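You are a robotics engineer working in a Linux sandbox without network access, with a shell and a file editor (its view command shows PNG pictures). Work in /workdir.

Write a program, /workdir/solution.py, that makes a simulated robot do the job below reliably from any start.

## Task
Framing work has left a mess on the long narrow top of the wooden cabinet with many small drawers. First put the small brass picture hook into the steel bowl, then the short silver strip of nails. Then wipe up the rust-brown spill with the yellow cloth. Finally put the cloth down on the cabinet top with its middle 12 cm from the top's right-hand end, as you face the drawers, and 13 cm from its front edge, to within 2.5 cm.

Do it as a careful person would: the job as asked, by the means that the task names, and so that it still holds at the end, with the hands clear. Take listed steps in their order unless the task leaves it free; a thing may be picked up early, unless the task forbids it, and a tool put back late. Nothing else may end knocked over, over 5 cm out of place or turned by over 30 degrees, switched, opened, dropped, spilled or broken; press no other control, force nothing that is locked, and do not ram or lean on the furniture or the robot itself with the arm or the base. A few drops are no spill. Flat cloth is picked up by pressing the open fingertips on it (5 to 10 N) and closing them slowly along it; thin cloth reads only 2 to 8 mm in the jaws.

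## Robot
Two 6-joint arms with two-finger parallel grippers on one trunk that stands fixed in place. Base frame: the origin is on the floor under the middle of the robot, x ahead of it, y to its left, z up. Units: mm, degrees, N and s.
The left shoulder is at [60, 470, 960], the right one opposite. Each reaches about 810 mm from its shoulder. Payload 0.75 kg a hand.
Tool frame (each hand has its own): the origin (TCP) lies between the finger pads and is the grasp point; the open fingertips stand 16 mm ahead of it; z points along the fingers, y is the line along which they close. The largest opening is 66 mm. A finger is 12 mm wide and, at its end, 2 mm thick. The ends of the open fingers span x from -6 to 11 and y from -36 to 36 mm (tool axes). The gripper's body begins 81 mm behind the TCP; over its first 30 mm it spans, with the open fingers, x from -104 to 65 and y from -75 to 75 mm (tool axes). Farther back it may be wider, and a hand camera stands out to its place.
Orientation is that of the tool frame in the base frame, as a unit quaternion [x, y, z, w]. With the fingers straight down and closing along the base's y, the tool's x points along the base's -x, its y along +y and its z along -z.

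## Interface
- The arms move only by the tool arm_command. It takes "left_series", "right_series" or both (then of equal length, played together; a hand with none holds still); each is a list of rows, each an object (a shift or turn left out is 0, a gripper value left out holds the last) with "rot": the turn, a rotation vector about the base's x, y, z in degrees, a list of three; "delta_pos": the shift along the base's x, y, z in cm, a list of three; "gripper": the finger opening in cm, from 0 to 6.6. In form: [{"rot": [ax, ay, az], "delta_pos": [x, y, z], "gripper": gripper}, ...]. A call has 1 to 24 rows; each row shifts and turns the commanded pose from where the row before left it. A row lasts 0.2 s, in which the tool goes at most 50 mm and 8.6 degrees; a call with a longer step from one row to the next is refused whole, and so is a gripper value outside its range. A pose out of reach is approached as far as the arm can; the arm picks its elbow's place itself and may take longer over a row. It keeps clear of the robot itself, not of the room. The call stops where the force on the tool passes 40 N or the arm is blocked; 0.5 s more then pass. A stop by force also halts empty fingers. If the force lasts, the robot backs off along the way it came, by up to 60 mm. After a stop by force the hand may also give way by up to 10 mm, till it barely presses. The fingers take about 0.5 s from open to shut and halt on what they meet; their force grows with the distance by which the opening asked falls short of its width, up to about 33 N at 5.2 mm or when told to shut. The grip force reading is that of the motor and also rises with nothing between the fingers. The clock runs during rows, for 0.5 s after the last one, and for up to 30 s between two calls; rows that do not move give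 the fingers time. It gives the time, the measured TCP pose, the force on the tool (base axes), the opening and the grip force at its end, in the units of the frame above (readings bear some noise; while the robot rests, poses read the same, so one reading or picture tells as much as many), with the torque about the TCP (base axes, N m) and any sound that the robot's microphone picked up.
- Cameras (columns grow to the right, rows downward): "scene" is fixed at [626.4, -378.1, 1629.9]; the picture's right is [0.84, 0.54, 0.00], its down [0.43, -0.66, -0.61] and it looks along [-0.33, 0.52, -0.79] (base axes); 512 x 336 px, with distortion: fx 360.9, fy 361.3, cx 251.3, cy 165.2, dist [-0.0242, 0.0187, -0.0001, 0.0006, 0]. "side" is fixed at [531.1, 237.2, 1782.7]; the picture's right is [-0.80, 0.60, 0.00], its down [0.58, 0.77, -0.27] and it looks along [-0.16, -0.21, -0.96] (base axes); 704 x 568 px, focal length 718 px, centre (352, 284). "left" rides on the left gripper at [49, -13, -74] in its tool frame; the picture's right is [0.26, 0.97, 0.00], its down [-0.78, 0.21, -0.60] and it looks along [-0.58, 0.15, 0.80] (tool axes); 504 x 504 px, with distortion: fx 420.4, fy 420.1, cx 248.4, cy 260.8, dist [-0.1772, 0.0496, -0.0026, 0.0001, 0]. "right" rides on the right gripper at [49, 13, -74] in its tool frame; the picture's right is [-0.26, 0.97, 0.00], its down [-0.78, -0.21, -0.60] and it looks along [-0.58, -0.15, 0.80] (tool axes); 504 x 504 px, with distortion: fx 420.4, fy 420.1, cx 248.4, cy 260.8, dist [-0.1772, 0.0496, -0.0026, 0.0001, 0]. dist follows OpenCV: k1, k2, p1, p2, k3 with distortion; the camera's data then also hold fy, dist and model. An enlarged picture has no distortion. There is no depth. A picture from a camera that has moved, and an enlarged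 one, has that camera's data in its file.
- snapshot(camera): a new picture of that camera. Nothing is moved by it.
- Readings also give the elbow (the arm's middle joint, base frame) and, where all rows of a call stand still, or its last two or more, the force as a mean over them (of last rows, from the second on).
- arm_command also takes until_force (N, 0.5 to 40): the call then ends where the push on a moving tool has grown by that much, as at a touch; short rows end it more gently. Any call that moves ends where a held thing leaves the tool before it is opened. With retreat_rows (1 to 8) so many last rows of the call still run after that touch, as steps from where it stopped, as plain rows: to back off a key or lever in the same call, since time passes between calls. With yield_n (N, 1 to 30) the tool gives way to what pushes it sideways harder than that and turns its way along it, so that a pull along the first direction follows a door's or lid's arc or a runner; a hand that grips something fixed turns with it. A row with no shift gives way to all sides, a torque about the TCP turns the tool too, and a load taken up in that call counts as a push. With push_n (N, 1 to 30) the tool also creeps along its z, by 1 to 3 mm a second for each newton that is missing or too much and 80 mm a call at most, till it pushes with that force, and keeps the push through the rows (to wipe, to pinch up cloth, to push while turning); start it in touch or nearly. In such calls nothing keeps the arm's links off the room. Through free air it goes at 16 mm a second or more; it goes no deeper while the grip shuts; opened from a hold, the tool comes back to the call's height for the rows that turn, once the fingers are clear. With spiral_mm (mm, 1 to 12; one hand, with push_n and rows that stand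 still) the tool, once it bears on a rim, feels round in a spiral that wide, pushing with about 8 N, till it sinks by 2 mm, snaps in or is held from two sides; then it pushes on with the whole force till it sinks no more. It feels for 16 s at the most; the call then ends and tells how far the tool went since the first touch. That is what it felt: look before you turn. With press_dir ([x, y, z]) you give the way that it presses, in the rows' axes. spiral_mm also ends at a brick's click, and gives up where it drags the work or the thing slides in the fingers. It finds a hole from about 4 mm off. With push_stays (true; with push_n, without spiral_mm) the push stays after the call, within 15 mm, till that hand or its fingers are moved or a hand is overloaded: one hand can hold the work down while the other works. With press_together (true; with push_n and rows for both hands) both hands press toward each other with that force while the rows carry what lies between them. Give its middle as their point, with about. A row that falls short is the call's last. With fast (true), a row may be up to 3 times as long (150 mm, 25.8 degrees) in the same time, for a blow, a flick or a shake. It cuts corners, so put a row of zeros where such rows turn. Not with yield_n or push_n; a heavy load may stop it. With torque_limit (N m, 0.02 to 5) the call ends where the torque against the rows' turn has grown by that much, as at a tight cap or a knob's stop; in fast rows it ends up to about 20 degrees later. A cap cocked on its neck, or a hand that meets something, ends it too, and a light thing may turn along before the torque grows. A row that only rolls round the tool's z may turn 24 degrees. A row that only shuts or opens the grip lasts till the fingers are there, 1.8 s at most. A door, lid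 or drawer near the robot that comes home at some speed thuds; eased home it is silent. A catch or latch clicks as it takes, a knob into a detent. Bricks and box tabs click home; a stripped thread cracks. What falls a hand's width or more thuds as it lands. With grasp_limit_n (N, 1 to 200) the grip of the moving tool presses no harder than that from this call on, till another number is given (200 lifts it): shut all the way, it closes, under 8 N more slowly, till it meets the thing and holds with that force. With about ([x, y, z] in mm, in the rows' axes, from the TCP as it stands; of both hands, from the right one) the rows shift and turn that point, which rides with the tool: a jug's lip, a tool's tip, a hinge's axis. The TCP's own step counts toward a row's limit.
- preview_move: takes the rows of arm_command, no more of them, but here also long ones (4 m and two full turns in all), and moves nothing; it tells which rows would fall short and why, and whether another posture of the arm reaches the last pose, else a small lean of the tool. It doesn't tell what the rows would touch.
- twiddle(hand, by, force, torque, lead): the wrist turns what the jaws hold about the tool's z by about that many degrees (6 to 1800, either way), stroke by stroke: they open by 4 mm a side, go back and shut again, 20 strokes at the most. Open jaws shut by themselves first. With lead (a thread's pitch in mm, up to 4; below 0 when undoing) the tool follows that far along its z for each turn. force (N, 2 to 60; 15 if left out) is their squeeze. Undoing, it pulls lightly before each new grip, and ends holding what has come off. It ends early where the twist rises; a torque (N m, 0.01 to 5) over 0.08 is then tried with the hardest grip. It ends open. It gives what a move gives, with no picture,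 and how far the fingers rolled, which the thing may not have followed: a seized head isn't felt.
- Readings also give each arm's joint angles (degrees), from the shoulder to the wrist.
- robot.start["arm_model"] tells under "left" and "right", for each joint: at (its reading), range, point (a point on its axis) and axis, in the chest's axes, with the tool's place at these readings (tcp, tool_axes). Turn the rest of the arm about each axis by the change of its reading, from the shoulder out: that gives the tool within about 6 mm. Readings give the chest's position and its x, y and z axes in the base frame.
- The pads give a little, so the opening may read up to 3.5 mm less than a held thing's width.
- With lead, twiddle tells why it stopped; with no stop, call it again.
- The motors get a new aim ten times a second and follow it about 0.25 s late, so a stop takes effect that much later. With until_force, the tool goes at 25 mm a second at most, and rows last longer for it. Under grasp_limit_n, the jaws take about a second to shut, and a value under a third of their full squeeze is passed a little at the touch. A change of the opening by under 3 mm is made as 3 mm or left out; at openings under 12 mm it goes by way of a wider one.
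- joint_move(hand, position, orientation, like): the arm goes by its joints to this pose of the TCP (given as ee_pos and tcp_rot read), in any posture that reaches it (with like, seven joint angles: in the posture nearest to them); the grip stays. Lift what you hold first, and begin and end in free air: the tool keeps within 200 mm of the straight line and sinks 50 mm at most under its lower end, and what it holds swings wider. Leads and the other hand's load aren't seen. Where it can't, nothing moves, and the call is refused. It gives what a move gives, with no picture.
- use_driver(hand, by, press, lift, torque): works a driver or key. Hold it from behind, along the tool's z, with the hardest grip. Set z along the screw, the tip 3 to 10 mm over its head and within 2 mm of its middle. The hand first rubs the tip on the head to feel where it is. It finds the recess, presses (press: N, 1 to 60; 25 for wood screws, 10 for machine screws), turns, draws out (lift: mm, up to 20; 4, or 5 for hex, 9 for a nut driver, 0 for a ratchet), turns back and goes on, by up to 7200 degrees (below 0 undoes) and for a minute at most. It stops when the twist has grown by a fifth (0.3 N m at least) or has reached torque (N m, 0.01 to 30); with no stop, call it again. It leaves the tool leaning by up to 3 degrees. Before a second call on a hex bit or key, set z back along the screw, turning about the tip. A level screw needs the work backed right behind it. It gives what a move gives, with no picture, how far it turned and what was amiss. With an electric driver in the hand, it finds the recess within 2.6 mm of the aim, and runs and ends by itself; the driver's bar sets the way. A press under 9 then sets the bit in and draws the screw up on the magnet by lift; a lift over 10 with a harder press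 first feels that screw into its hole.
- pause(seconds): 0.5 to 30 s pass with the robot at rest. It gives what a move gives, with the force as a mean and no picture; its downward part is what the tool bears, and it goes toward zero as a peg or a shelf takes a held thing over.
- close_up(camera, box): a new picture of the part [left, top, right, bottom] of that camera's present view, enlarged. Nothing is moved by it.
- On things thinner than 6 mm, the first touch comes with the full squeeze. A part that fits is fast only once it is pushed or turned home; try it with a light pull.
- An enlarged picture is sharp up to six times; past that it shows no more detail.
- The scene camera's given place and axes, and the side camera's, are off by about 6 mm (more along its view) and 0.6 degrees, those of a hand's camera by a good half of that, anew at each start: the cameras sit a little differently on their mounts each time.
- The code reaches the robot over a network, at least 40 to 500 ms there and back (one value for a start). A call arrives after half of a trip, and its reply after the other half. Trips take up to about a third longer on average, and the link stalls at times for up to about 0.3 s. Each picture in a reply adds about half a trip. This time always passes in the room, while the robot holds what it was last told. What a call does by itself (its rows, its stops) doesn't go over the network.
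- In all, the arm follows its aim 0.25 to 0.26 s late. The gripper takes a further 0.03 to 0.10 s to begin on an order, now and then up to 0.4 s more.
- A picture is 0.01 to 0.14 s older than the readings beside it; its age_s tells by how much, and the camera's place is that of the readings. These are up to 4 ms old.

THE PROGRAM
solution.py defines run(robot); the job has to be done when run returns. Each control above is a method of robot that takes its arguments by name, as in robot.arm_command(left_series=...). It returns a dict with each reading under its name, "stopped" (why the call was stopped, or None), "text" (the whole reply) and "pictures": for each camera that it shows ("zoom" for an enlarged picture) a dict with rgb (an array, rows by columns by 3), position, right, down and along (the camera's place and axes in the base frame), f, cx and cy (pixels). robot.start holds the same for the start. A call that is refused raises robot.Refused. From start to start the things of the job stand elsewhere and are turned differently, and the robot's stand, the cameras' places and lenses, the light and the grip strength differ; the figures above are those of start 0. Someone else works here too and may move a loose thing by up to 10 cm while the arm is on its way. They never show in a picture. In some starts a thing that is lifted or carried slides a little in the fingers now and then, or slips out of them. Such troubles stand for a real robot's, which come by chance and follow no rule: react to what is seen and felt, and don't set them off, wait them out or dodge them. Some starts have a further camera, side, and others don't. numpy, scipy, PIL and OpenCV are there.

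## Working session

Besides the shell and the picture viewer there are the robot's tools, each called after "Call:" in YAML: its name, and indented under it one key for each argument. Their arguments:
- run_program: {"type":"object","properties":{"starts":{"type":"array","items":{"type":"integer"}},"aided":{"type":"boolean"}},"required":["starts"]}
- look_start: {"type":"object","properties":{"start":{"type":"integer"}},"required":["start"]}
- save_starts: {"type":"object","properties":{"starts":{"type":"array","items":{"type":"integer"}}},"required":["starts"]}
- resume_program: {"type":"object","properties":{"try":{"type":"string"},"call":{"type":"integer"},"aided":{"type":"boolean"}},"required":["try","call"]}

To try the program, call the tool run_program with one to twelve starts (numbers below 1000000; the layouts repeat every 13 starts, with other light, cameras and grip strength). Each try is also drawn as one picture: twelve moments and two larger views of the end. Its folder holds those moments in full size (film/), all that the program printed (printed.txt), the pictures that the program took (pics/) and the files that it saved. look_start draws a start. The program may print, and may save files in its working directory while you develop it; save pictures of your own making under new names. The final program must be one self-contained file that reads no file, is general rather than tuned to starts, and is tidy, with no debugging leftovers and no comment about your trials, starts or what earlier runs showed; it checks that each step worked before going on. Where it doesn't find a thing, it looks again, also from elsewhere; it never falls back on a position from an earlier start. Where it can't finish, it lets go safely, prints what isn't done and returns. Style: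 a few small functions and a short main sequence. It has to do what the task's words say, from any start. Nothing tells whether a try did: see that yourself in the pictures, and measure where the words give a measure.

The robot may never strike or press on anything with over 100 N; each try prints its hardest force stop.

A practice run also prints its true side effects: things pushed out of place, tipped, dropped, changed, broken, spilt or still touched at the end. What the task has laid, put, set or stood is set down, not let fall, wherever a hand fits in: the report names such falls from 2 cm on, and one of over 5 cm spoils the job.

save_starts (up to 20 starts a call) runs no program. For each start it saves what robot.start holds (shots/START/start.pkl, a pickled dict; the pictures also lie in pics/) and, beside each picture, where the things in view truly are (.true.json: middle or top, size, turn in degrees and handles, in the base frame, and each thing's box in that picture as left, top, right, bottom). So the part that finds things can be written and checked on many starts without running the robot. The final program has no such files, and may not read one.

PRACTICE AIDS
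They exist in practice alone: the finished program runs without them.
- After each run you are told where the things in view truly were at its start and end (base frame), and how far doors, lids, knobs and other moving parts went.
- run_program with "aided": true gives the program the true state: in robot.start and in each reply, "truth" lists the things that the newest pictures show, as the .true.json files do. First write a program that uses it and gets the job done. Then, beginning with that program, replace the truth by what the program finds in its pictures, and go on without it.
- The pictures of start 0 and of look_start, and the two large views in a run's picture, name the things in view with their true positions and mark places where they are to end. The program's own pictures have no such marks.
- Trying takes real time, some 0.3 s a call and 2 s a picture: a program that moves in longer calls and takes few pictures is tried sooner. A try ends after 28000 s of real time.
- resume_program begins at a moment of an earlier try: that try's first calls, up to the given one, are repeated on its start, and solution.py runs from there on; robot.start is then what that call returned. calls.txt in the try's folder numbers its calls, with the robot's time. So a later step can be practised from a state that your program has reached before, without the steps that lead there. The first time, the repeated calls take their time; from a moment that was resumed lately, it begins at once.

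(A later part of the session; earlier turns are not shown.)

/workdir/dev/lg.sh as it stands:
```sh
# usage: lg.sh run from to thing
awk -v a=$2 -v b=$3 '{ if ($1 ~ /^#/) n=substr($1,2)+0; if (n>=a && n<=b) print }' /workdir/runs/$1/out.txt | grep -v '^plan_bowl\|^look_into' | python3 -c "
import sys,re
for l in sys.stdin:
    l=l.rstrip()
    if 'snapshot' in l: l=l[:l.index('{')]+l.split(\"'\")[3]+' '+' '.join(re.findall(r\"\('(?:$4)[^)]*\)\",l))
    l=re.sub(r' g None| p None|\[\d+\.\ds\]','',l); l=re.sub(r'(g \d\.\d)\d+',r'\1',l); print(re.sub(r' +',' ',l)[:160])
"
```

Call:
run_program:
  starts: [20,21,22,23,24,25,26,27,28,29,30,31]
  aided: true

```text
start 20: the program ran to its end; ended at 177 s after 113 calls; force stops 0; side effects: none; picture: runs/018_start20/film.png
truly, at the start (base frame, mm): picture hook middle [394.0, 68.0, 865.0], turned -129.0 degrees; weighing bowl middle [442.0, 223.0, 888.0], turned -142.0 degrees; nail strip middle [444.0, -68.0, 863.0], turned -5.0 degrees; chamois cloth middle [493.0, -173.0, 859.0], its own corners [[415.0, -90.0, 864.0], [410.0, -246.0, 859.0], [567.0, -254.0, 860.0], [572.0, -96.0, 859.0]], 100% lying open; glaze library top top [490.0, 450.0, 858.0], turned -90.0 degrees; deep cream drawer middle [447.0, -103.0, 780.0], slid to 0.0 (shut 0.0, open 172.0); deep grey drawer middle [447.0, -261.0, 780.0], slid to 0.0 (shut 0.0, open 172.0); deep teal drawer middle [447.0, 55.0, 780.0], slid to 0.0 (shut 0.0, open 172.0); deep black drawer middle [447.0, 213.0, 780.0], slid to 0.0 (shut 0.0, open 172.0); mid cream drawer middle [447.0, -103.0, 687.0], slid to 0.0 (shut 0.0, open 172.0); deep red drawer middle [447.0, 371.0, 780.0], slid to 0.0 (shut 0.0, open 172.0)
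truly, at the end (base frame, mm): picture hook middle [448.0, 235.0, 871.0], turned -34.0 degrees; weighing bowl middle [445.0, 222.0, 888.0], turned -142.0 degrees; nail strip middle [443.0, 212.0, 869.0], turned -33.0 degrees; chamois cloth middle [480.0, -238.0, 862.0], its own corners [[417.0, -150.0, 861.0], [386.0, -293.0, 868.0], [532.0, -330.0, 859.0], [570.0, -177.0, 859.0]], 97% lying open; glaze library top top [490.0, 450.0, 858.0], turned -90.0 degrees; deep teal drawer middle [447.0, 55.0, 780.0], slid to 0.0 (shut 0.0, open 172.0); deep black drawer middle [447.0, 213.0, 780.0], slid to 0.0 (shut 0.0, open 172.0); deep grey drawer middle [447.0, -261.0, 780.0], slid to 0.0 (shut 0.0, open 172.0); deep cream drawer middle [447.0, -103.0, 780.0], slid to 0.0 (shut 0.0, open 172.0); deep red drawer middle [447.0, 371.0, 780.0], slid to 0.0 (shut 0.0, open 172.0); mid teal drawer middle [447.0, 55.0, 687.0], slid to 0.0 (shut 0.0, open 172.0)
truly, parts that move: deep cream drawer slides from 0 (shut) to 172 (open) mm: 0 at the start, 0 to 0 on the way, 0 at the end; deep grey drawer slides from 0 (shut) to 172 (open) mm: 0 at the start, 0 to 0 on the way, 0 at the end; deep teal drawer slides from 0 (shut) to 172 (open) mm: 0 at the start, 0 to 0 on the way, 0 at the end; deep black drawer slides from 0 (shut) to 172 (open) mm: 0 at the start, 0 to 0 on the way, 0 at the end; mid cream drawer slides from 0 (shut) to 172 (open) mm: 0 at the start, 0 to 0 on the way, 0 at the end; deep red drawer slides from 0 (shut) to 172 (open) mm: 0 at the start, 0 to 0 on the way, 0 at the end; mid grey drawer slides from 0 (shut) to 172 (open) mm: 0 at the start, 0 to 0 on the way, 0 at the end; soft grey drawer slides from 0 (shut) to 172 (open) mm: 0 at the start,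 0 to 0 on the way, 0 at the end
All done.

start 21: the program ran to its end; ended at 174 s after 109 calls; force stops 0; side effects: none; picture: runs/018_start21/film.png
truly, at the start (base frame, mm): picture hook middle [510.0, 176.0, 865.0], turned 100.0 degrees; weighing bowl middle [520.0, 287.0, 888.0], turned -111.0 degrees; nail strip middle [456.0, 32.0, 863.0], turned 125.0 degrees; chamois cloth middle [543.0, -123.0, 859.0], its own corners [[465.0, -40.0, 864.0], [460.0, -196.0, 859.0], [617.0, -204.0, 860.0], [622.0, -46.0, 859.0]], 100% lying open; glaze library top top [540.0, 500.0, 858.0], turned -90.0 degrees; deep cream drawer middle [497.0, -53.0, 780.0], slid to 0.0 (shut 0.0, open 172.0); deep grey drawer middle [497.0, -211.0, 780.0], slid to 0.0 (shut 0.0, open 172.0); dipping tongs middle [538.0, 524.0, 862.0], turned -90.0 degrees; dipping tongs leg middle [541.0, 521.0, 862.0], turned to 0.0 degrees (shut 0.0, open 40.0); brayer roller middle [540.0, 850.0, 878.0], turned to 0.3 degrees (shut 0.0, open 360.0); deep white drawer middle [497.0, 737.0, 780.0], slid to 0.0 (shut 0.0, open 172.0); deep yellow drawer middle [497.0, 579.0, 780.0], slid to 0.0 (shut 0.0, open 172.0); deep teal drawer middle [497.0, 105.0, 780.0], slid to 0.0 (shut 0.0, open 172.0)
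truly, at the end (base frame, mm): picture hook middle [527.0, 301.0, 871.0], turned 159.0 degrees; weighing bowl middle [520.0, 288.0, 888.0], turned -111.0 degrees; nail strip middle [517.0, 279.0, 869.0], turned 159.0 degrees; chamois cloth middle [545.0, -191.0, 862.0], its own corners [[466.0, -115.0, 863.0], [465.0, -263.0, 868.0], [615.0, -270.0, 860.0], [621.0, -113.0, 859.0]], 98% lying open; glaze library top top [540.0, 500.0, 858.0], turned -90.0 degrees; deep teal drawer middle [497.0, 105.0, 780.0], slid to 0.0 (shut 0.0, open 172.0); deep grey drawer middle [497.0, -211.0, 780.0], slid to 0.0 (shut 0.0, open 172.0); deep black drawer middle [497.0, 263.0, 780.0], slid to 0.0 (shut 0.0, open 172.0); deep cream drawer middle [497.0, -53.0, 780.0], slid to 0.0 (shut 0.0, open 172.0)
truly, parts that move: deep cream drawer slides from 0 (shut) to 172 (open) mm: 0 at the start, 0 to 0 on the way, 0 at the end; deep grey drawer slides from 0 (shut) to 172 (open) mm: 0 at the start, 0 to 0 on the way, 0 at the end; dipping tongs leg turns from 0 (shut) to 40 (open) degrees: 0 at the start, 0 to 0 on the way, 0 at the end; brayer roller turns from 0 (shut) to 360 (open) degrees: 0.3 at the start, 0.3 to 0.3 on the way, 0.3 at the end; deep white drawer slides from 0 (shut) to 172 (open) mm: 0 at the start, 0 to 0 on the way, 0 at the end; deep yellow drawer slides from 0 (shut) to 172 (open) mm: 0 at the start, 0 to 0 on the way, 0 at the end; deep teal drawer slides from 0 (shut) to 172 (open) mm: 0 at the start, 0 to 0 on the way, 0 at the end; mid grey drawer slides from 0 (shut) to 172 (open) mm: 0 at the start, 0 to 0 on the way, 0 at the end
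All done.

start 22: the program ran to its end; ended at 191 s after 128 calls; force stops 1, the hardest at 40 N; side effects: none; picture: runs/018_start22/film.png
truly, at the start (base frame, mm): picture hook middle [431.0, 102.0, 865.0], turned 17.0 degrees; weighing bowl middle [587.0, 189.0, 888.0], turned 48.0 degrees; nail strip middle [444.0, 34.0, 863.0], turned -59.0 degrees; chamois cloth middle [543.0, -173.0, 859.0], its own corners [[465.0, -90.0, 864.0], [460.0, -246.0, 859.0], [617.0, -254.0, 860.0], [622.0, -96.0, 859.0]], 100% lying open; glaze library top top [540.0, 450.0, 858.0], turned -90.0 degrees; deep cream drawer middle [497.0, -103.0, 780.0], slid to 0.0 (shut 0.0, open 172.0); deep teal drawer middle [497.0, 55.0, 780.0], slid to 0.0 (shut 0.0, open 172.0); deep black drawer middle [497.0, 213.0, 780.0], slid to 0.0 (shut 0.0, open 172.0); deep grey drawer middle [497.0, -261.0, 780.0], slid to 0.0 (shut 0.0, open 172.0)
truly, at the end (base frame, mm): picture hook middle [592.0, 204.0, 871.0], turned -30.0 degrees; weighing bowl middle [584.0, 192.0, 888.0], turned 45.0 degrees; nail strip middle [580.0, 185.0, 869.0], turned -29.0 degrees; chamois cloth middle [544.0, -239.0, 861.0], its own corners [[469.0, -158.0, 861.0], [461.0, -309.0, 859.0], [614.0, -320.0, 859.0], [621.0, -164.0, 860.0]], 99% lying open; glaze library top top [540.0, 450.0, 858.0], turned -90.0 degrees; deep teal drawer middle [497.0, 55.0, 780.0], slid to 0.0 (shut 0.0, open 172.0); deep black drawer middle [497.0, 213.0, 780.0], slid to 0.0 (shut 0.0, open 172.0); deep grey drawer middle [497.0, -261.0, 780.0], slid to 0.0 (shut 0.0, open 172.0); deep cream drawer middle [497.0, -103.0, 780.0], slid to 0.0 (shut 0.0, open 172.0)
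truly, parts that move: deep cream drawer slides from 0 (shut) to 172 (open) mm: 0 at the start, 0 to 0 on the way, 0 at the end; deep teal drawer slides from 0 (shut) to 172 (open) mm: 0 at the start, 0 to 0 on the way, 0 at the end; deep black drawer slides from 0 (shut) to 172 (open) mm: 0 at the start, 0 to 0 on the way, 0 at the end; deep grey drawer slides from 0 (shut) to 172 (open) mm: 0 at the start, 0 to 0 on the way, 0 at the end; mid grey drawer slides from 0 (shut) to 172 (open) mm: 0 at the start, 0 to 0 on the way, 0 at the end; mid cream drawer slides from 0 (shut) to 172 (open) mm: 0 at the start, 0 to 0 on the way, 0 at the end; deep red drawer slides from 0 (shut) to 172 (open) mm: 0 at the start, 0 to 0 on the way, 0 at the end; mid teal drawer slides from 0 (shut) to 172 (open) mm: 0 at the start, 0 to 0 on the way, 0 at the end
All done.

start 23: the program ran to its end; ended at 223 s after 129 calls; force stops 0; side effects: none; picture: runs/018_start23/film.png
truly, at the start (base frame, mm): picture hook middle [412.0, 87.0, 865.0], turned 5.0 degrees; weighing bowl middle [487.0, 209.0, 888.0], turned -18.0 degrees; nail strip middle [385.0, 16.0, 863.0], turned 99.0 degrees; chamois cloth middle [493.0, -173.0, 859.0], its own corners [[415.0, -90.0, 864.0], [410.0, -246.0, 859.0], [567.0, -254.0, 860.0], [572.0, -96.0, 859.0]], 100% lying open; glaze library top top [490.0, 450.0, 858.0], turned -90.0 degrees; deep cream drawer middle [447.0, -103.0, 780.0], slid to 0.0 (shut 0.0, open 172.0); deep grey drawer middle [447.0, -261.0, 780.0], slid to 0.0 (shut 0.0, open 172.0); deep teal drawer middle [447.0, 55.0, 780.0], slid to 0.0 (shut 0.0, open 172.0); deep black drawer middle [447.0, 213.0, 780.0], slid to 0.0 (shut 0.0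, open 172.0); mid cream drawer middle [447.0, -103.0, 687.0], slid to 0.0 (shut 0.0, open 172.0); mid teal drawer middle [447.0, 55.0, 687.0], slid to 0.0 (shut 0.0, open 172.0); mid grey drawer middle [447.0, -261.0, 687.0], slid to 0.0 (shut 0.0, open 172.0)
truly, at the end (base frame, mm): picture hook middle [490.0, 222.0, 871.0], turned -34.0 degrees; weighing bowl middle [482.0, 210.0, 888.0], turned -18.0 degrees; nail strip middle [477.0, 203.0, 869.0], turned 147.0 degrees; chamois cloth middle [488.0, -232.0, 863.0], its own corners [[429.0, -146.0, 863.0], [401.0, -300.0, 859.0], [558.0, -310.0, 859.0], [558.0, -157.0, 876.0]], 93% lying open; glaze library top top [490.0, 450.0, 858.0], turned -90.0 degrees; deep teal drawer middle [447.0, 55.0, 780.0], slid to 0.0 (shut 0.0, open 172.0); deep black drawer middle [447.0, 213.0, 780.0], slid to 0.0 (shut 0.0, open 172.0); deep grey drawer middle [447.0, -261.0, 780.0], slid to 0.0 (shut 0.0, open 172.0); deep cream drawer middle [447.0, -103.0, 780.0], slid to 0.0 (shut 0.0, open 172.0); deep red drawer middle [447.0, 371.0, 780.0], slid to 0.0 (shut 0.0, open 172.0)
truly, parts that move: deep cream drawer slides from 0 (shut) to 172 (open) mm: 0 at the start, 0 to 0 on the way, 0 at the end; deep grey drawer slides from 0 (shut) to 172 (open) mm: 0 at the start, 0 to 0 on the way, 0 at the end; deep teal drawer slides from 0 (shut) to 172 (open) mm: 0 at the start, 0 to 0 on the way, 0 at the end; deep black drawer slides from 0 (shut) to 172 (open) mm: 0 at the start, 0 to 0 on the way, 0 at the end; mid cream drawer slides from 0 (shut) to 172 (open) mm: 0 at the start, 0 to 0 on the way, 0 at the end; mid teal drawer slides from 0 (shut) to 172 (open) mm: 0 at the start, 0 to 0 on the way, 0 at the end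; mid grey drawer slides from 0 (shut) to 172 (open) mm: 0 at the start, 0 to 0 on the way, 0 at the end; soft grey drawer slides from 0 (shut) to 172 (open) mm: 0 at the start, 0 to 0 on the way, 0 at the end
All done.

start 24: the program ran to its end; ended at 124 s after 85 calls; force stops 0; side effects: none; picture: runs/018_start24/film.png
truly, at the start (base frame, mm): picture hook middle [451.0, 78.0, 865.0], turned 65.0 degrees; weighing bowl middle [433.0, 255.0, 888.0], turned -166.0 degrees; nail strip middle [386.0, 107.0, 863.0], turned -125.0 degrees; chamois cloth middle [493.0, -173.0, 859.0], its own corners [[415.0, -90.0, 864.0], [410.0, -246.0, 859.0], [567.0, -254.0, 860.0], [572.0, -96.0, 859.0]], 100% lying open; glaze library top top [490.0, 450.0, 858.0], turned -90.0 degrees; deep cream drawer middle [447.0, -103.0, 780.0], slid to 0.0 (shut 0.0, open 172.0); deep teal drawer middle [447.0, 55.0, 780.0], slid to 0.0 (shut 0.0, open 172.0); deep grey drawer middle [447.0, -261.0, 780.0], slid to 0.0 (shut 0.0, open 172.0); deep black drawer middle [447.0, 213.0, 780.0], slid to 0.0 (shut 0.0, open 172.0)
truly, at the end (base frame, mm): picture hook middle [140.0, -70.0, 45.0], turned -121.0 degrees; weighing bowl middle [433.0, 255.0, 888.0], turned -165.0 degrees; nail strip middle [386.0, 107.0, 863.0], turned -125.0 degrees; chamois cloth middle [493.0, -173.0, 859.0], its own corners [[415.0, -90.0, 864.0], [410.0, -246.0, 859.0], [567.0, -254.0, 860.0], [572.0, -96.0, 859.0]], 100% lying open; glaze library top top [490.0, 450.0, 858.0], turned -90.0 degrees; deep black drawer middle [447.0, 213.0, 780.0], slid to 0.0 (shut 0.0, open 172.0); deep red drawer middle [447.0, 371.0, 780.0], slid to 0.0 (shut 0.0, open 172.0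); dipping tongs middle [488.0, 474.0, 862.0], turned -90.0 degrees; dipping tongs leg middle [491.0, 471.0, 862.0], turned to 0.0 degrees (shut 0.0, open 40.0); deep teal drawer middle [447.0, 55.0, 780.0], slid to 0.0 (shut 0.0, open 172.0); mid black drawer middle [447.0, 213.0, 687.0], slid to 0.0 (shut 0.0, open 172.0); mid red drawer middle [447.0, 371.0, 687.0], slid to 0.0 (shut 0.0, open 172.0); rolling pin middle [710.0, 250.0, 886.0], turned 92.0 degrees; deep yellow drawer middle [447.0, 529.0, 780.0], slid to 0.0 (shut 0.0, open 172.0); deep grey drawer middle [447.0, -261.0, 780.0], slid to 0.0 (shut 0.0, open 172.0); mid teal drawer middle [447.0, 55.0, 687.0], slid to 0.0 (shut 0.0, open 172.0)
truly, parts that move: deep cream drawer slides from 0 (shut) to 172 (open) mm: 0 at the start, 0 to 0 on the way, 0 at the end; deep teal drawer slides from 0 (shut) to 172 (open) mm: 0 at the start, 0 to 0 on the way, 0 at the end; deep grey drawer slides from 0 (shut) to 172 (open) mm: 0 at the start, 0 to 0 on the way, 0 at the end; deep black drawer slides from 0 (shut) to 172 (open) mm: 0 at the start, 0 to 0 on the way, 0 at the end; mid grey drawer slides from 0 (shut) to 172 (open) mm: 0 at the start, 0 to 0 on the way, 0 at the end; mid cream drawer slides from 0 (shut) to 172 (open) mm: 0 at the start, 0 to 0 on the way, 0 at the end; soft grey drawer slides from 0 (shut) to 172 (open) mm: 0 at the start, 0 to 0 on the way, 0 at the end; mid teal drawer slides from 0 (shut) to 172 (open) mm: 0 at the start, 0 to 0 on the way, 0 at the end
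Stopped: the picture hook couldn't be found or held. Not done: put the picture hook into the bowl; put the strip of nails into the bowl; wipe up the spill; put the cloth in its place

start 25: the program ran to its end; ended at 181 s after 117 calls; force stops 0; side effects: none; picture: runs/018_start25/film.png
truly, at the start (base frame, mm): picture hook middle [425.0, -36.0, 865.0], turned 146.0 degrees; weighing bowl middle [416.0, 211.0, 888.0], turned -179.0 degrees; nail strip middle [400.0, 25.0, 863.0], turned 17.0 degrees; chamois cloth middle [493.0, -173.0, 859.0], its own corners [[415.0, -90.0, 864.0], [410.0, -246.0, 859.0], [567.0, -254.0, 860.0], [572.0, -97.0, 859.0]], 100% lying open; glaze library top top [490.0, 450.0, 858.0], turned -90.0 degrees; deep teal drawer middle [447.0, 55.0, 780.0], slid to 0.0 (shut 0.0, open 172.0); deep cream drawer middle [447.0, -103.0, 780.0], slid to 0.0 (shut 0.0, open 172.0); deep black drawer middle [447.0, 213.0, 780.0], slid to 0.0 (shut 0.0, open 172.0); deep grey drawer middle [447.0, -261.0, 780.0], slid to 0.0 (shut 0.0, open 172.0); mid teal drawer middle [447.0, 55.0, 687.0], slid to 0.0 (shut 0.0, open 172.0)
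truly, at the end (base frame, mm): picture hook middle [427.0, 225.0, 871.0], turned 140.0 degrees; weighing bowl middle [416.0, 216.0, 888.0], turned 178.0 degrees; nail strip middle [412.0, 210.0, 869.0], turned -37.0 degrees; chamois cloth middle [493.0, -240.0, 864.0], its own corners [[423.0, -156.0, 862.0], [409.0, -309.0, 859.0], [564.0, -318.0, 860.0], [567.0, -171.0, 890.0]], 95% lying open; glaze library top top [490.0, 450.0, 858.0], turned -90.0 degrees; deep teal drawer middle [447.0, 55.0, 780.0], slid to 0.0 (shut 0.0, open 172.0); deep black drawer middle [447.0, 213.0, 780.0], slid to 0.0 (shut 0.0, open 172.0); deep grey drawer middle [447.0, -261.0, 780.0], slid to 0.0 (shut 0.0, open 172.0); deep cream drawer middle [447.0, -103.0, 780.0], slid to 0.0 (shut 0.0, open 172.0); deep red drawer middle [447.0, 371.0, 780.0], slid to 0.0 (shut 0.0, open 172.0)
truly, parts that move: deep teal drawer slides from 0 (shut) to 172 (open) mm: 0 at the start, 0 to 0 on the way, 0 at the end; deep cream drawer slides from 0 (shut) to 172 (open) mm: 0 at the start, 0 to 0 on the way, 0 at the end; deep black drawer slides from 0 (shut) to 172 (open) mm: 0 at the start, 0 to 0 on the way, 0 at the end; deep grey drawer slides from 0 (shut) to 172 (open) mm: 0 at the start, 0 to 0 on the way, 0 at the end; mid teal drawer slides from 0 (shut) to 172 (open) mm: 0 at the start, 0 to 0 on the way, 0 at the end; mid grey drawer slides from 0 (shut) to 172 (open) mm: 0 at the start, 0 to 0 on the way, 0 at the end; mid cream drawer slides from 0 (shut) to 172 (open) mm: 0 at the start, 0 to 0 on the way, 0 at the end; soft grey drawer slides from 0 (shut) to 172 (open) mm: 0 at the start, 0 to 0 on the way, 0 at the end
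All done.

start 26: the program ran to its end; ended at 175 s after 110 calls; force stops 0; side effects: none; picture: runs/018_start26/film.png
truly, at the start (base frame, mm): picture hook middle [386.0, 118.0, 865.0], turned -131.0 degrees; weighing bowl middle [523.0, 264.0, 888.0], turned -70.0 degrees; nail strip middle [441.0, 110.0, 863.0], turned 78.0 degrees; chamois cloth middle [493.0, -123.0, 859.0], its own corners [[415.0, -40.0, 864.0], [410.0, -196.0, 859.0], [567.0, -204.0, 860.0], [572.0, -47.0, 859.0]], 100% lying open; glaze library top top [490.0, 500.0, 858.0], turned -90.0 degrees; deep teal drawer middle [447.0, 105.0, 780.0], slid to 0.0 (shut 0.0, open 172.0); deep cream drawer middle [447.0, -53.0, 780.0], slid to 0.0 (shut 0.0, open 172.0); deep black drawer middle [447.0, 263.0, 780.0], slid to 0.0 (shut 0.0, open 172.0); deep grey drawer middle [447.0, -211.0, 780.0], slid to 0.0 (shut 0.0, open 172.0)
truly, at the end (base frame, mm): picture hook middle [527.0, 275.0, 871.0], turned -23.0 degrees; weighing bowl middle [522.0, 260.0, 888.0], turned -71.0 degrees; nail strip middle [513.0, 255.0, 869.0], turned 157.0 degrees; chamois cloth middle [495.0, -185.0, 862.0], its own corners [[420.0, -104.0, 862.0], [412.0, -255.0, 867.0], [565.0, -266.0, 859.0], [570.0, -109.0, 863.0]], 98% lying open; glaze library top top [490.0, 500.0, 858.0], turned -90.0 degrees; deep teal drawer middle [447.0, 105.0, 780.0], slid to 0.0 (shut 0.0, open 172.0); deep grey drawer middle [447.0, -211.0, 780.0], slid to 0.0 (shut 0.0, open 172.0); deep black drawer middle [447.0, 263.0, 780.0], slid to 0.0 (shut 0.0, open 172.0); deep cream drawer middle [447.0, -53.0, 780.0], slid to 0.0 (shut 0.0, open 172.0); mid teal drawer middle [447.0, 105.0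, 687.0], slid to 0.0 (shut 0.0, open 172.0)
truly, parts that move: deep teal drawer slides from 0 (shut) to 172 (open) mm: 0 at the start, 0 to 0 on the way, 0 at the end; deep cream drawer slides from 0 (shut) to 172 (open) mm: 0 at the start, 0 to 0 on the way, 0 at the end; deep black drawer slides from 0 (shut) to 172 (open) mm: 0 at the start, 0 to 0 on the way, 0 at the end; deep grey drawer slides from 0 (shut) to 172 (open) mm: 0 at the start, 0 to 0 on the way, 0 at the end; mid grey drawer slides from 0 (shut) to 172 (open) mm: 0 at the start, 0 to 0 on the way, 0 at the end; mid cream drawer slides from 0 (shut) to 172 (open) mm: 0 at the start, 0 to 0 on the way, 0 at the end; mid teal drawer slides from 0 (shut) to 172 (open) mm: 0 at the start, 0 to 0 on the way, 0 at the end; mid black drawer slides from 0 (shut) to 172 (open) mm: 0 at the start, 0 to 0 on the way, 0 at the end
All done.

start 27: the program ran to its end; ended at 173 s after 111 calls; force stops 0; side effects: none; picture: runs/018_start27/film.png
truly, at the start (base frame, mm): picture hook middle [473.0, 122.0, 865.0], turned 140.0 degrees; weighing bowl middle [577.0, 275.0, 888.0], turned 91.0 degrees; nail strip middle [423.0, 54.0, 863.0], turned -111.0 degrees; chamois cloth middle [543.0, -123.0, 859.0], its own corners [[465.0, -40.0, 864.0], [460.0, -196.0, 859.0], [617.0, -204.0, 860.0], [622.0, -47.0, 859.0]], 100% lying open; glaze library top top [540.0, 500.0, 858.0], turned -90.0 degrees; deep teal drawer middle [497.0, 105.0, 780.0], slid to 0.0 (shut 0.0, open 172.0); deep cream drawer middle [497.0, -53.0, 780.0], slid to 0.0 (shut 0.0, open 172.0); deep black drawer middle [497.0, 263.0, 780.0], slid to 0.0 (shut 0.0, open 172.0); deep grey drawer middle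 [497.0, -211.0, 780.0], slid to 0.0 (shut 0.0, open 172.0)
truly, at the end (base frame, mm): picture hook middle [570.0, 285.0, 871.0], turned 165.0 degrees; weighing bowl middle [565.0, 266.0, 888.0], turned 93.0 degrees; nail strip middle [571.0, 258.0, 869.0], turned -21.0 degrees; chamois cloth middle [544.0, -182.0, 863.0], its own corners [[479.0, -95.0, 863.0], [456.0, -248.0, 859.0], [609.0, -265.0, 859.0], [620.0, -111.0, 880.0]], 96% lying open; deep teal drawer middle [497.0, 105.0, 780.0], slid to 0.0 (shut 0.0, open 172.0); deep grey drawer middle [497.0, -211.0, 780.0], slid to 0.0 (shut 0.0, open 172.0); deep cream drawer middle [497.0, -53.0, 780.0], slid to 0.0 (shut 0.0, open 172.0); deep black drawer middle [497.0, 263.0, 780.0], slid to 0.0 (shut 0.0, open 172.0)
truly, parts that move: deep teal drawer slides from 0 (shut) to 172 (open) mm: 0 at the start, 0 to 0 on the way, 0 at the end; deep cream drawer slides from 0 (shut) to 172 (open) mm: 0 at the start, 0 to 0 on the way, 0 at the end; deep black drawer slides from 0 (shut) to 172 (open) mm: 0 at the start, 0 to 0 on the way, 0 at the end; deep grey drawer slides from 0 (shut) to 172 (open) mm: 0 at the start, 0 to 0 on the way, 0 at the end; mid grey drawer slides from 0 (shut) to 172 (open) mm: 0 at the start, 0 to 0 on the way, 0 at the end; mid cream drawer slides from 0 (shut) to 172 (open) mm: 0 at the start, 0 to 0 on the way, 0 at the end; mid teal drawer slides from 0 (shut) to 172 (open) mm: 0 at the start, 0 to 0 on the way, 0 at the end; mid black drawer slides from 0 (shut) to 172 (open) mm: 0 at the start, 0 to 0 on the way, 0 at the end
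All done.

start 28: the program ran to its end; ended at 178 s after 107 calls; force stops 0; side effects: none; picture: runs/018_start28/film.png
truly, at the start (base frame, mm): picture hook middle [417.0, 108.0, 865.0], turned 178.0 degrees; weighing bowl middle [431.0, 312.0, 888.0], turned 93.0 degrees; nail strip middle [460.0, 9.0, 863.0], turned -180.0 degrees; chamois cloth middle [493.0, -123.0, 859.0], its own corners [[415.0, -40.0, 864.0], [410.0, -196.0, 859.0], [567.0, -204.0, 860.0], [572.0, -47.0, 859.0]], 100% lying open; glaze library top top [490.0, 500.0, 858.0], turned -90.0 degrees; deep teal drawer middle [447.0, 105.0, 780.0], slid to 0.0 (shut 0.0, open 172.0); deep black drawer middle [447.0, 263.0, 780.0], slid to 0.0 (shut 0.0, open 172.0); deep cream drawer middle [447.0, -53.0, 780.0], slid to 0.0 (shut 0.0, open 172.0); deep grey drawer middle [447.0, -211.0, 780.0], slid to 0.0 (shut 0.0, open 172.0)
truly, at the end (base frame, mm): picture hook middle [434.0, 323.0, 871.0], turned 157.0 degrees; weighing bowl middle [431.0, 311.0, 888.0], turned 93.0 degrees; nail strip middle [428.0, 300.0, 869.0], turned 157.0 degrees; chamois cloth middle [487.0, -191.0, 862.0], its own corners [[409.0, -121.0, 862.0], [406.0, -261.0, 870.0], [556.0, -270.0, 859.0], [564.0, -114.0, 859.0]], 95% lying open; glaze library top top [490.0, 500.0, 858.0], turned -90.0 degrees; deep teal drawer middle [447.0, 105.0, 780.0], slid to 0.0 (shut 0.0, open 172.0); deep black drawer middle [447.0, 263.0, 780.0], slid to 0.0 (shut 0.0, open 172.0); deep grey drawer middle [447.0, -211.0, 780.0], slid to 0.0 (shut 0.0, open 172.0); deep cream drawer middle [447.0, -53.0, 780.0], slid to 0.0 (shut 0.0, open 172.0); mid teal drawer middle [447.0, 105.0, 687.0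], slid to 0.0 (shut 0.0, open 172.0)
truly, parts that move: deep teal drawer slides from 0 (shut) to 172 (open) mm: 0 at the start, 0 to 0 on the way, 0 at the end; deep black drawer slides from 0 (shut) to 172 (open) mm: 0 at the start, 0 to 0 on the way, 0 at the end; deep cream drawer slides from 0 (shut) to 172 (open) mm: 0 at the start, 0 to 0 on the way, 0 at the end; deep grey drawer slides from 0 (shut) to 172 (open) mm: 0 at the start, 0 to 0 on the way, 0 at the end; mid grey drawer slides from 0 (shut) to 172 (open) mm: 0 at the start, 0 to 0 on the way, 0 at the end; mid cream drawer slides from 0 (shut) to 172 (open) mm: 0 at the start, 0 to 0 on the way, 0 at the end; mid teal drawer slides from 0 (shut) to 172 (open) mm: 0 at the start, 0 to 0 on the way, 0 at the end; mid black drawer slides from 0 (shut) to 172 (open) mm: 0 at the start, 0 to 0 on the way, 0 at the end
All done.

start 29: the program ran to its end; ended at 172 s after 109 calls; force stops 0; side effects: none; picture: runs/018_start29/film.png
truly, at the start (base frame, mm): picture hook middle [465.0, 173.0, 865.0], turned 0.0 degrees; weighing bowl middle [476.0, 282.0, 888.0], turned -44.0 degrees; nail strip middle [481.0, 12.0, 863.0], turned -57.0 degrees; chamois cloth middle [543.0, -123.0, 859.0], its own corners [[465.0, -40.0, 864.0], [460.0, -196.0, 859.0], [617.0, -204.0, 860.0], [622.0, -47.0, 859.0]], 100% lying open; glaze library top top [540.0, 500.0, 858.0], turned -90.0 degrees; deep teal drawer middle [497.0, 105.0, 780.0], slid to 0.0 (shut 0.0, open 172.0); deep cream drawer middle [497.0, -53.0, 780.0], slid to 0.0 (shut 0.0, open 172.0); deep grey drawer middle [497.0, -211.0, 780.0], slid to 0.0 (shut 0.0, open 172.0); deep black drawer middle [497.0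, 263.0, 780.0], slid to 0.0 (shut 0.0, open 172.0)
truly, at the end (base frame, mm): picture hook middle [568.0, 243.0, 871.0], turned -26.0 degrees; weighing bowl middle [563.0, 233.0, 888.0], turned -44.0 degrees; nail strip middle [559.0, 223.0, 869.0], turned -26.0 degrees; chamois cloth middle [541.0, -194.0, 860.0], its own corners [[468.0, -109.0, 862.0], [454.0, -260.0, 859.0], [609.0, -279.0, 860.0], [623.0, -123.0, 859.0]], 100% lying open; glaze library top top [540.0, 500.0, 858.0], turned -90.0 degrees; deep teal drawer middle [497.0, 105.0, 780.0], slid to 0.0 (shut 0.0, open 172.0); deep grey drawer middle [497.0, -211.0, 780.0], slid to 0.0 (shut 0.0, open 172.0); deep cream drawer middle [497.0, -53.0, 780.0], slid to 0.0 (shut 0.0, open 172.0); deep black drawer middle [497.0, 263.0, 780.0], slid to 0.0 (shut 0.0, open 172.0)
truly, parts that move: deep teal drawer slides from 0 (shut) to 172 (open) mm: 0 at the start, 0 to 0 on the way, 0 at the end; deep cream drawer slides from 0 (shut) to 172 (open) mm: 0 at the start, 0 to 0 on the way, 0 at the end; deep grey drawer slides from 0 (shut) to 172 (open) mm: 0 at the start, 0 to 0 on the way, 0 at the end; deep black drawer slides from 0 (shut) to 172 (open) mm: 0 at the start, 0 to 0 on the way, 0 at the end; mid grey drawer slides from 0 (shut) to 172 (open) mm: 0 at the start, 0 to 0 on the way, 0 at the end; mid cream drawer slides from 0 (shut) to 172 (open) mm: 0 at the start, 0 to 0 on the way, 0 at the end; mid teal drawer slides from 0 (shut) to 172 (open) mm: 0 at the start, 0 to 0 on the way, 0 at the end; mid black drawer slides from 0 (shut) to 172 (open) mm: 0 at the start, 0 to 0 on the way, 0 at the end
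All done.

start 30: the program ran to its end; ended at 188 s after 109 calls; force stops 0; side effects: none; picture: runs/018_start30/film.png
truly, at the start (base frame, mm): picture hook middle [435.0, 77.0, 865.0], turned 149.0 degrees; weighing bowl middle [469.0, 208.0, 888.0], turned -136.0 degrees; nail strip middle [403.0, 9.0, 863.0], turned -156.0 degrees; chamois cloth middle [493.0, -173.0, 859.0], its own corners [[415.0, -90.0, 864.0], [410.0, -246.0, 859.0], [567.0, -254.0, 860.0], [572.0, -97.0, 859.0]], 100% lying open; glaze library top top [490.0, 450.0, 858.0], turned -90.0 degrees; deep cream drawer middle [447.0, -103.0, 780.0], slid to 0.0 (shut 0.0, open 172.0); deep teal drawer middle [447.0, 55.0, 780.0], slid to 0.0 (shut 0.0, open 172.0); deep black drawer middle [447.0, 213.0, 780.0], slid to 0.0 (shut 0.0, open 172.0); deep grey drawer middle [447.0, -261.0, 780.0], slid to 0.0 (shut 0.0, open 172.0)
truly, at the end (base frame, mm): picture hook middle [470.0, 221.0, 871.0], turned 146.0 degrees; weighing bowl middle [463.0, 207.0, 888.0], turned -137.0 degrees; nail strip middle [462.0, 197.0, 869.0], turned 146.0 degrees; chamois cloth middle [492.0, -229.0, 861.0], its own corners [[421.0, -146.0, 861.0], [407.0, -299.0, 859.0], [563.0, -309.0, 860.0], [567.0, -153.0, 865.0]], 98% lying open; glaze library top top [490.0, 450.0, 858.0], turned -90.0 degrees; deep teal drawer middle [447.0, 55.0, 780.0], slid to 0.0 (shut 0.0, open 172.0); deep black drawer middle [447.0, 213.0, 780.0], slid to 0.0 (shut 0.0, open 172.0); deep grey drawer middle [447.0, -261.0, 780.0], slid to 0.0 (shut 0.0, open 172.0); deep cream drawer middle [447.0, -103.0, 780.0], slid to 0.0 (shut 0.0, open 172.0); deep red drawer middle [447.0, 371.0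, 780.0], slid to 0.0 (shut 0.0, open 172.0); mid teal drawer middle [447.0, 55.0, 687.0], slid to 0.0 (shut 0.0, open 172.0)
truly, parts that move: deep cream drawer slides from 0 (shut) to 172 (open) mm: 0 at the start, 0 to 0 on the way, 0 at the end; deep teal drawer slides from 0 (shut) to 172 (open) mm: 0 at the start, 0 to 0 on the way, 0 at the end; deep black drawer slides from 0 (shut) to 172 (open) mm: 0 at the start, 0 to 0 on the way, 0 at the end; deep grey drawer slides from 0 (shut) to 172 (open) mm: 0 at the start, 0 to 0 on the way, 0 at the end; mid grey drawer slides from 0 (shut) to 172 (open) mm: 0 at the start, 0 to 0 on the way, 0 at the end; mid cream drawer slides from 0 (shut) to 172 (open) mm: 0 at the start, 0 to 0 on the way, 0 at the end; soft grey drawer slides from 0 (shut) to 172 (open) mm: 0 at the start, 0 to 0 on the way, 0 at the end; deep red drawer slides from 0 (shut) to 172 (open) mm: 0 at the start, 0 to 0 on the way, 0 at the end
All done.

start 31: the program ran to its end; ended at 184 s after 106 calls; force stops 0; side effects: none; picture: runs/018_start31/film.png
truly, at the start (base frame, mm): picture hook middle [380.0, 231.0, 865.0], turned 40.0 degrees; weighing bowl middle [533.0, 204.0, 888.0], turned -17.0 degrees; nail strip middle [386.0, -9.0, 863.0], turned 50.0 degrees; chamois cloth middle [493.0, -123.0, 859.0], its own corners [[415.0, -40.0, 864.0], [410.0, -196.0, 859.0], [567.0, -204.0, 860.0], [572.0, -46.0, 859.0]], 100% lying open; glaze library top top [490.0, 500.0, 858.0], turned -90.0 degrees; deep cream drawer middle [447.0, -53.0, 780.0], slid to 0.0 (shut 0.0, open 172.0); deep teal drawer middle [447.0, 105.0, 780.0], slid to 0.0 (shut 0.0, open 172.0); deep grey drawer middle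 [447.0, -211.0, 780.0], slid to 0.0 (shut 0.0, open 172.0); deep black drawer middle [447.0, 263.0, 780.0], slid to 0.0 (shut 0.0, open 172.0); mid cream drawer middle [447.0, -53.0, 687.0], slid to 0.0 (shut 0.0, open 172.0)
truly, at the end (base frame, mm): picture hook middle [536.0, 225.0, 871.0], turned -28.0 degrees; weighing bowl middle [535.0, 210.0, 888.0], turned -16.0 degrees; nail strip middle [530.0, 199.0, 869.0], turned 151.0 degrees; chamois cloth middle [489.0, -184.0, 862.0], its own corners [[413.0, -111.0, 861.0], [404.0, -252.0, 865.0], [557.0, -265.0, 859.0], [568.0, -109.0, 859.0]], 96% lying open; glaze library top top [490.0, 500.0, 858.0], turned -90.0 degrees; deep teal drawer middle [447.0, 105.0, 780.0], slid to 0.0 (shut 0.0, open 172.0); deep black drawer middle [447.0, 263.0, 780.0], slid to 0.0 (shut 0.0, open 172.0); deep cream drawer middle [447.0, -53.0, 780.0], slid to 0.0 (shut 0.0, open 172.0); deep grey drawer middle [447.0, -211.0, 780.0], slid to 0.0 (shut 0.0, open 172.0); mid teal drawer middle [447.0, 105.0, 687.0], slid to 0.0 (shut 0.0, open 172.0)
truly, parts that move: deep cream drawer slides from 0 (shut) to 172 (open) mm: 0 at the start, 0 to 0 on the way, 0 at the end; deep teal drawer slides from 0 (shut) to 172 (open) mm: 0 at the start, 0 to 0 on the way, 0 at the end; deep grey drawer slides from 0 (shut) to 172 (open) mm: 0 at the start, 0 to 0 on the way, 0 at the end; deep black drawer slides from 0 (shut) to 172 (open) mm: 0 at the start, 0 to 0 on the way, 0 at the end; mid cream drawer slides from 0 (shut) to 172 (open) mm: 0 at the start, 0 to 0 on the way, 0 at the end; mid grey drawer slides from 0 (shut) to 172 (open) mm: 0 at the start, 0 to 0 on the way, 0 at the end; soft grey drawer slides from 0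 (shut) to 172 (open) mm: 0 at the start, 0 to 0 on the way, 0 at the end; mid teal drawer slides from 0 (shut) to 172 (open) mm: 0 at the start, 0 to 0 on the way, 0 at the end
All done.
```

```bash
cd /workdir; python3 dev/sm.py 018 | sed 's/#[0-9]* cham \[[^]]*\]//g' | sed 's/  */ /g' | cut -c1-210; sh dev/lg.sh 018_start24 24 48 'pict'
```

```text
20(7) top[-3. 3. -0.] -0.5 262.9 stops 0 |B .76 .60 .78 .59 .74 |H .86 .89 |N .00x .00x .00x .90 .70 |in .84 .71 |pinch 1 wipes 1 cloth [-6. -2.]
 #37 pict [-1. 1.] #43 pict [ 53. 165.] #69 nail [0. 0.] #75 nail [ 3. 275.] 
21(8) top[-2. -2. -4.] -0.0 257.1 stops 0 |B .18x .64 .58 .80 .60 .77 |H .93 .78 |N .88 .81 |in .78 .83 |pinch 1 wipes 1 cloth [10. 2.]
 #39 pict [-4. 3.] #40 pict [-1. 1.] #46 pict [ 22. 120.] #73 nail [ 65. 242.] 
22(9) top[-1. -4. -2.] 0.0 260.8 stops 2 |B .40 .53 .43 .51 .43 .50 .43 |H .84 .89 .87 .90 |N .89 .68 |in .00x .82 .74 |pinch 1 wipes 1 cloth [ 8. -1.]
 #67 pict [166. 88.] #92 nail [137. 149.] 
23(10) top[ 1. 2. -3.] 0.1 265.0 stops 2 |B .70 .47 .73 .51 .72 .53 .78 |H .86 .89 .88 .82 |N .88 .88 |in .00x .84 .77 |pinch 1 wipes 1 cloth [4. 3.]
 #36 pict [-3. 3.] #39 pict [-7. 64.] #58 pict [-4. 4.] #59 pict [ 2. -1.] #65 pict [90. 62.] #85 nail [-4. 2.] #86 nail [ 1. -1.] #92 nail [ 91. 184.] 
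24(11) top[2. 2. 5.] 0.3 254.8 stops 2 |B .38 .65 .82 .82 |H .88 .67 .80 .00x .04x .00x .00x .00x .00x .00x .00x .00x .00x .00x .00x .00x .10x .00x .00x .00x |N |in .00x .00x |pinch 0 wipes 0 cloth -
 #28 pict [25. 2.] #29 pict [65. 5.] #43 pict [ 0. -1.] #47 pict [-314. -32.] #70 pict [ 7. -21.]
25(12) top[ 3. 1. -2.] 0.1 261.8 stops 0 |B .81 .60 .74 .57 .78 |H .00x .00x .00x .86 .80 .88 |N .85 .79 |in .78 .73 |pinch 1 wipes 1 cloth [15. 1.]
 #34 pict [60. -8.] #54 pict [-68. 261.] #74 nail [-1. 2.] #80 nail [ 12. 181.] 
26(0) top[2. 0. 2.] 0.3 259.0 stops 0 |B .39 .50 .60 .50 .61 |H .87 .89 |N .82 .71 |in .82 .81 |pinch 1 wipes 1 cloth [6. 3.]
 #36 pict [-6. 4.] #43 pict [142. 156.] #63 nail [-1. 3.] #70 nail [ 69. 144.] 
27(1) top[3. 1. 4.] 0.7 256.7 stops 0 |B .15x .38 .48 .50 .52 .54 |H .77 .77 |N .85 .53 |in .68 .85 |pinch 1 wipes 1 cloth [ 4. 14.]
 #39 pict [0. 6.] #46 pict [113. 161.] #47 pict [1. 0.] #66 nail [-3. 2.] #73 nail [154. 204.] #74 nail [1. 0.] 
28(2) top[-2. -3. 2.] 0.4 256.6 stops 0 |B .33 .60 .76 .58 .82 |H .82 .86 |N .88 .75 |in .75 .83 |pinch 1 wipes 1 cloth [-3. 0.]
 #36 pict [-3. 5.] #37 pict [0. 0.] #43 pict [ 20. 213.] #64 nail [2. 0.] #70 nail [-30. 291.] 
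29(3) top[-3. 2. -3.] -0.2 266.6 stops 0 |B .30 .20x .81 .47 .51 .47 .51 |H .87 .86 |N .89 .89 |in .83 .72 |pinch 1 wipes 1 cloth [ 5. -4.]
 #27 weig [ 21. -12.] #28 weig [ 66. -37.] #45 pict [104. 69.] #70 nail [ 80. 209.] 
30(4) top[6. 4. 8.] 0.7 255.2 stops 0 |B .73 .64 .79 .60 .83 |H .84 .85 |N .86 .71 |in .75 .86 |pinch 1 wipes 1 cloth [4. 7.]
 #36 pict [-3. 4.] #37 pict [0. 0.] #43 pict [ 42. 141.] #62 nail [0. 3.] #63 nail [1. 0.] #69 nail [ 61. 184.] 
31(5) top[-10. -6. 1.] -1.1 261.1 stops 0 |B .33 .48 .45 .44 .47 |H .85 .86 |N .91 .81 |in .84 .78 |pinch 1 wipes 1 cloth [ 7. -2.]
 #36 pict [2. 0.] #42 pict [154. -11.] #61 nail [ 0. -2.] #67 nail [145. 206.] 
 #24 snapshot left ('pictu', [451.0, 78.0, 865.0], 65.0, 0)
survey (_Proxy, (right, left)) => Top([ 362.1 -358.5 863.3] 0.3 254.8) 
 right [ 2. 0.9 3.8 0.3 -1.8 -1.1] [-1.1 -1.6 16. ] [ 32.2 51.3 509.7]
 left [-3.3 -0.2 -0.5 -4.4 -0.4 1.1] [-2.2 -2.4 16. ] [ 30.4 51.4 490.7]
 #25 snapshot left ('pictu', [451.0, 78.0, 865.0], 65.0, 0)
0.38 find_bowl (View) => [432.2 254.8 863.3] 
search (left, bowl, find_bowl) => [432.2 254.8 863.3] 
 #26 snapshot left ('pictu', [451.0, 78.0, 865.0], 65.0, 0)
0.88 find_small (View, pictu) => ([456. 83.9 863.3], 65.27) 
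plan_grip (left, pictu, ([456. 83.9 863.3], 65.27)) => ([-109.3 0. 20. ], 30.15) 
 #27 t33.9 l n14 d [ 156.1 -15.9 -133.1] -> [458. 95. 960.3] [-109.2 -1.4 20.2] F [-22 15 -7] w 66.0
 #28 t35.1 l n3 d [ 1.7 0.3 -61.9] -> [463. 94.1 904. ] [-109.6 0.2 20.5] F [ 3 -2 6] w 66.0
 #29 t36.9 l n3 d [0 0 0] g 3.0 -> [462.8 94.1 902.3] [-109.5 0.1 20.4] F [-4 2 3] w 29.8
 #30 snapshot left ('pictu', [541.0, 85.0, 865.0], 62.0, 0)
0.67 find_small (View, pictu) => ([530. 91.3 863.3], 65.27) 
plan_grip (left, pictu, ([530. 91.3 863.3], 65.27)) => ([-93.9 0. 40. ], 32.18) 
 #31 t39.6 l n3 d [ 0. 0. 61.1] -> [460.7 95. 944.5] [-109.8 -1.5 20. ] F [-8 6 -7] w 29.8
 #32 t40.4 l n1 d [ 0. 0. 18.8] -> [461.3 94.9 966.7] [-109.8 -1.3 20.1] F [-10 7 -7] w 29.8
 #33 t42.0 l n4 d [67.6 13.9 -6.7] -> [531.7 102.5 965.2] [-93.2 0.3 39.5] F [15 -7 5] w 29.8
 #34 t43.2 l n3 d [ -0.7 0.7 -67. ] -> [529.3 101.9 911.8] [-93.6 1.2 40.4] F [ 3 -1 6] w 29.8
 #35 t44.9 l n3 d [0 0 0] g 3.6 -> [528.9 102.2 908.3] [-93.9 0.9 40.6] F [-14 6 0] w 37.2
 #36 snapshot left ('pictu', [541.0, 85.0, 865.0], 62.0, 0)
0.80 find_small (View, pictu) => ([532. 94.3 863.3], 55.27) 
 #37 t47.4 l n1 d [ 3.2 -8. -27.4] -> [530.4 98.5 879.4] [-93.6 -0.5 39.8] F [-20 11 0] w 37.2
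 #38 t48.2 l n1 d [ 1.5 -4.2 -12.1] -> [533. 94.6 867.2] [-93.9 0.1 39.8] F [-17 9 0] w 37.2
 #39 t50.5 l n8 d [0 0 0] p 5 -> [536.3 92.7 859.7] [-93.7 0.8 40.6] F [ 4 0 11] w 37.6
 #40 t52.7 l n8 d [0 0 0] p 5 -> [536.3 92.7 859.6] [-93.6 0.7 40.6] F [-1 3 9] w 37.6
 #41 t54.8 l n6 d [0 0 0] g 0.0 -> [536. 91.4 859.9] [-93.4 0.7 40.9] F [-1 2 8] w 12.8
 #42 t55.9 l n2 d [ 0. 0. 38.4] -> [532.6 94.3 868.8] [-93.6 -1.6 39.5] F [-4 1 -6] w 12.8
 #43 t56.7 l n1 d [ 0. 0. 29.5] -> [533. 94.1 892.3] [-93.7 -2. 39.3] F [ 0 0 -7] w 12.8
pick_up (left, pictu, ([456. 83.9 863.3], 65.27)) => True 
 #44 t57.9 l n3 d [ 0. 0. 71.] -> [537.2 91.6 965.5] [-93.7 -1.9 39.4] F [-1 0 -7] w 12.8
 #45 t60.6 l n10 d [-142.3 173.9 12.1] -> [402.3 268.6 993.7] [-32.1 2.6 11.7] F [12 -8 2] w 12.6
 #46 snapshot left ('pictu', [408.0, 256.0, 990.0], 124.0, 26)
0.65 find_bowl (View) => [428.2 257.8 863.3] 
 #47 t62.9 l n2 d [ 36.2 -2.3 -30.5] -> [432. 270.8 970.4] [-29.3 0.3 11.8] F [ 0 0 -1] w 0.0 stopped in row 2 (left hand): the held thing left the tool; the co
 #48 t63.7 l n1 d [ 6.4 -4.8 -7.1] -> [435.6 268.6 965.9] [-29.7 0.3 11.7] F [-12 7 -2] w 0.0
```

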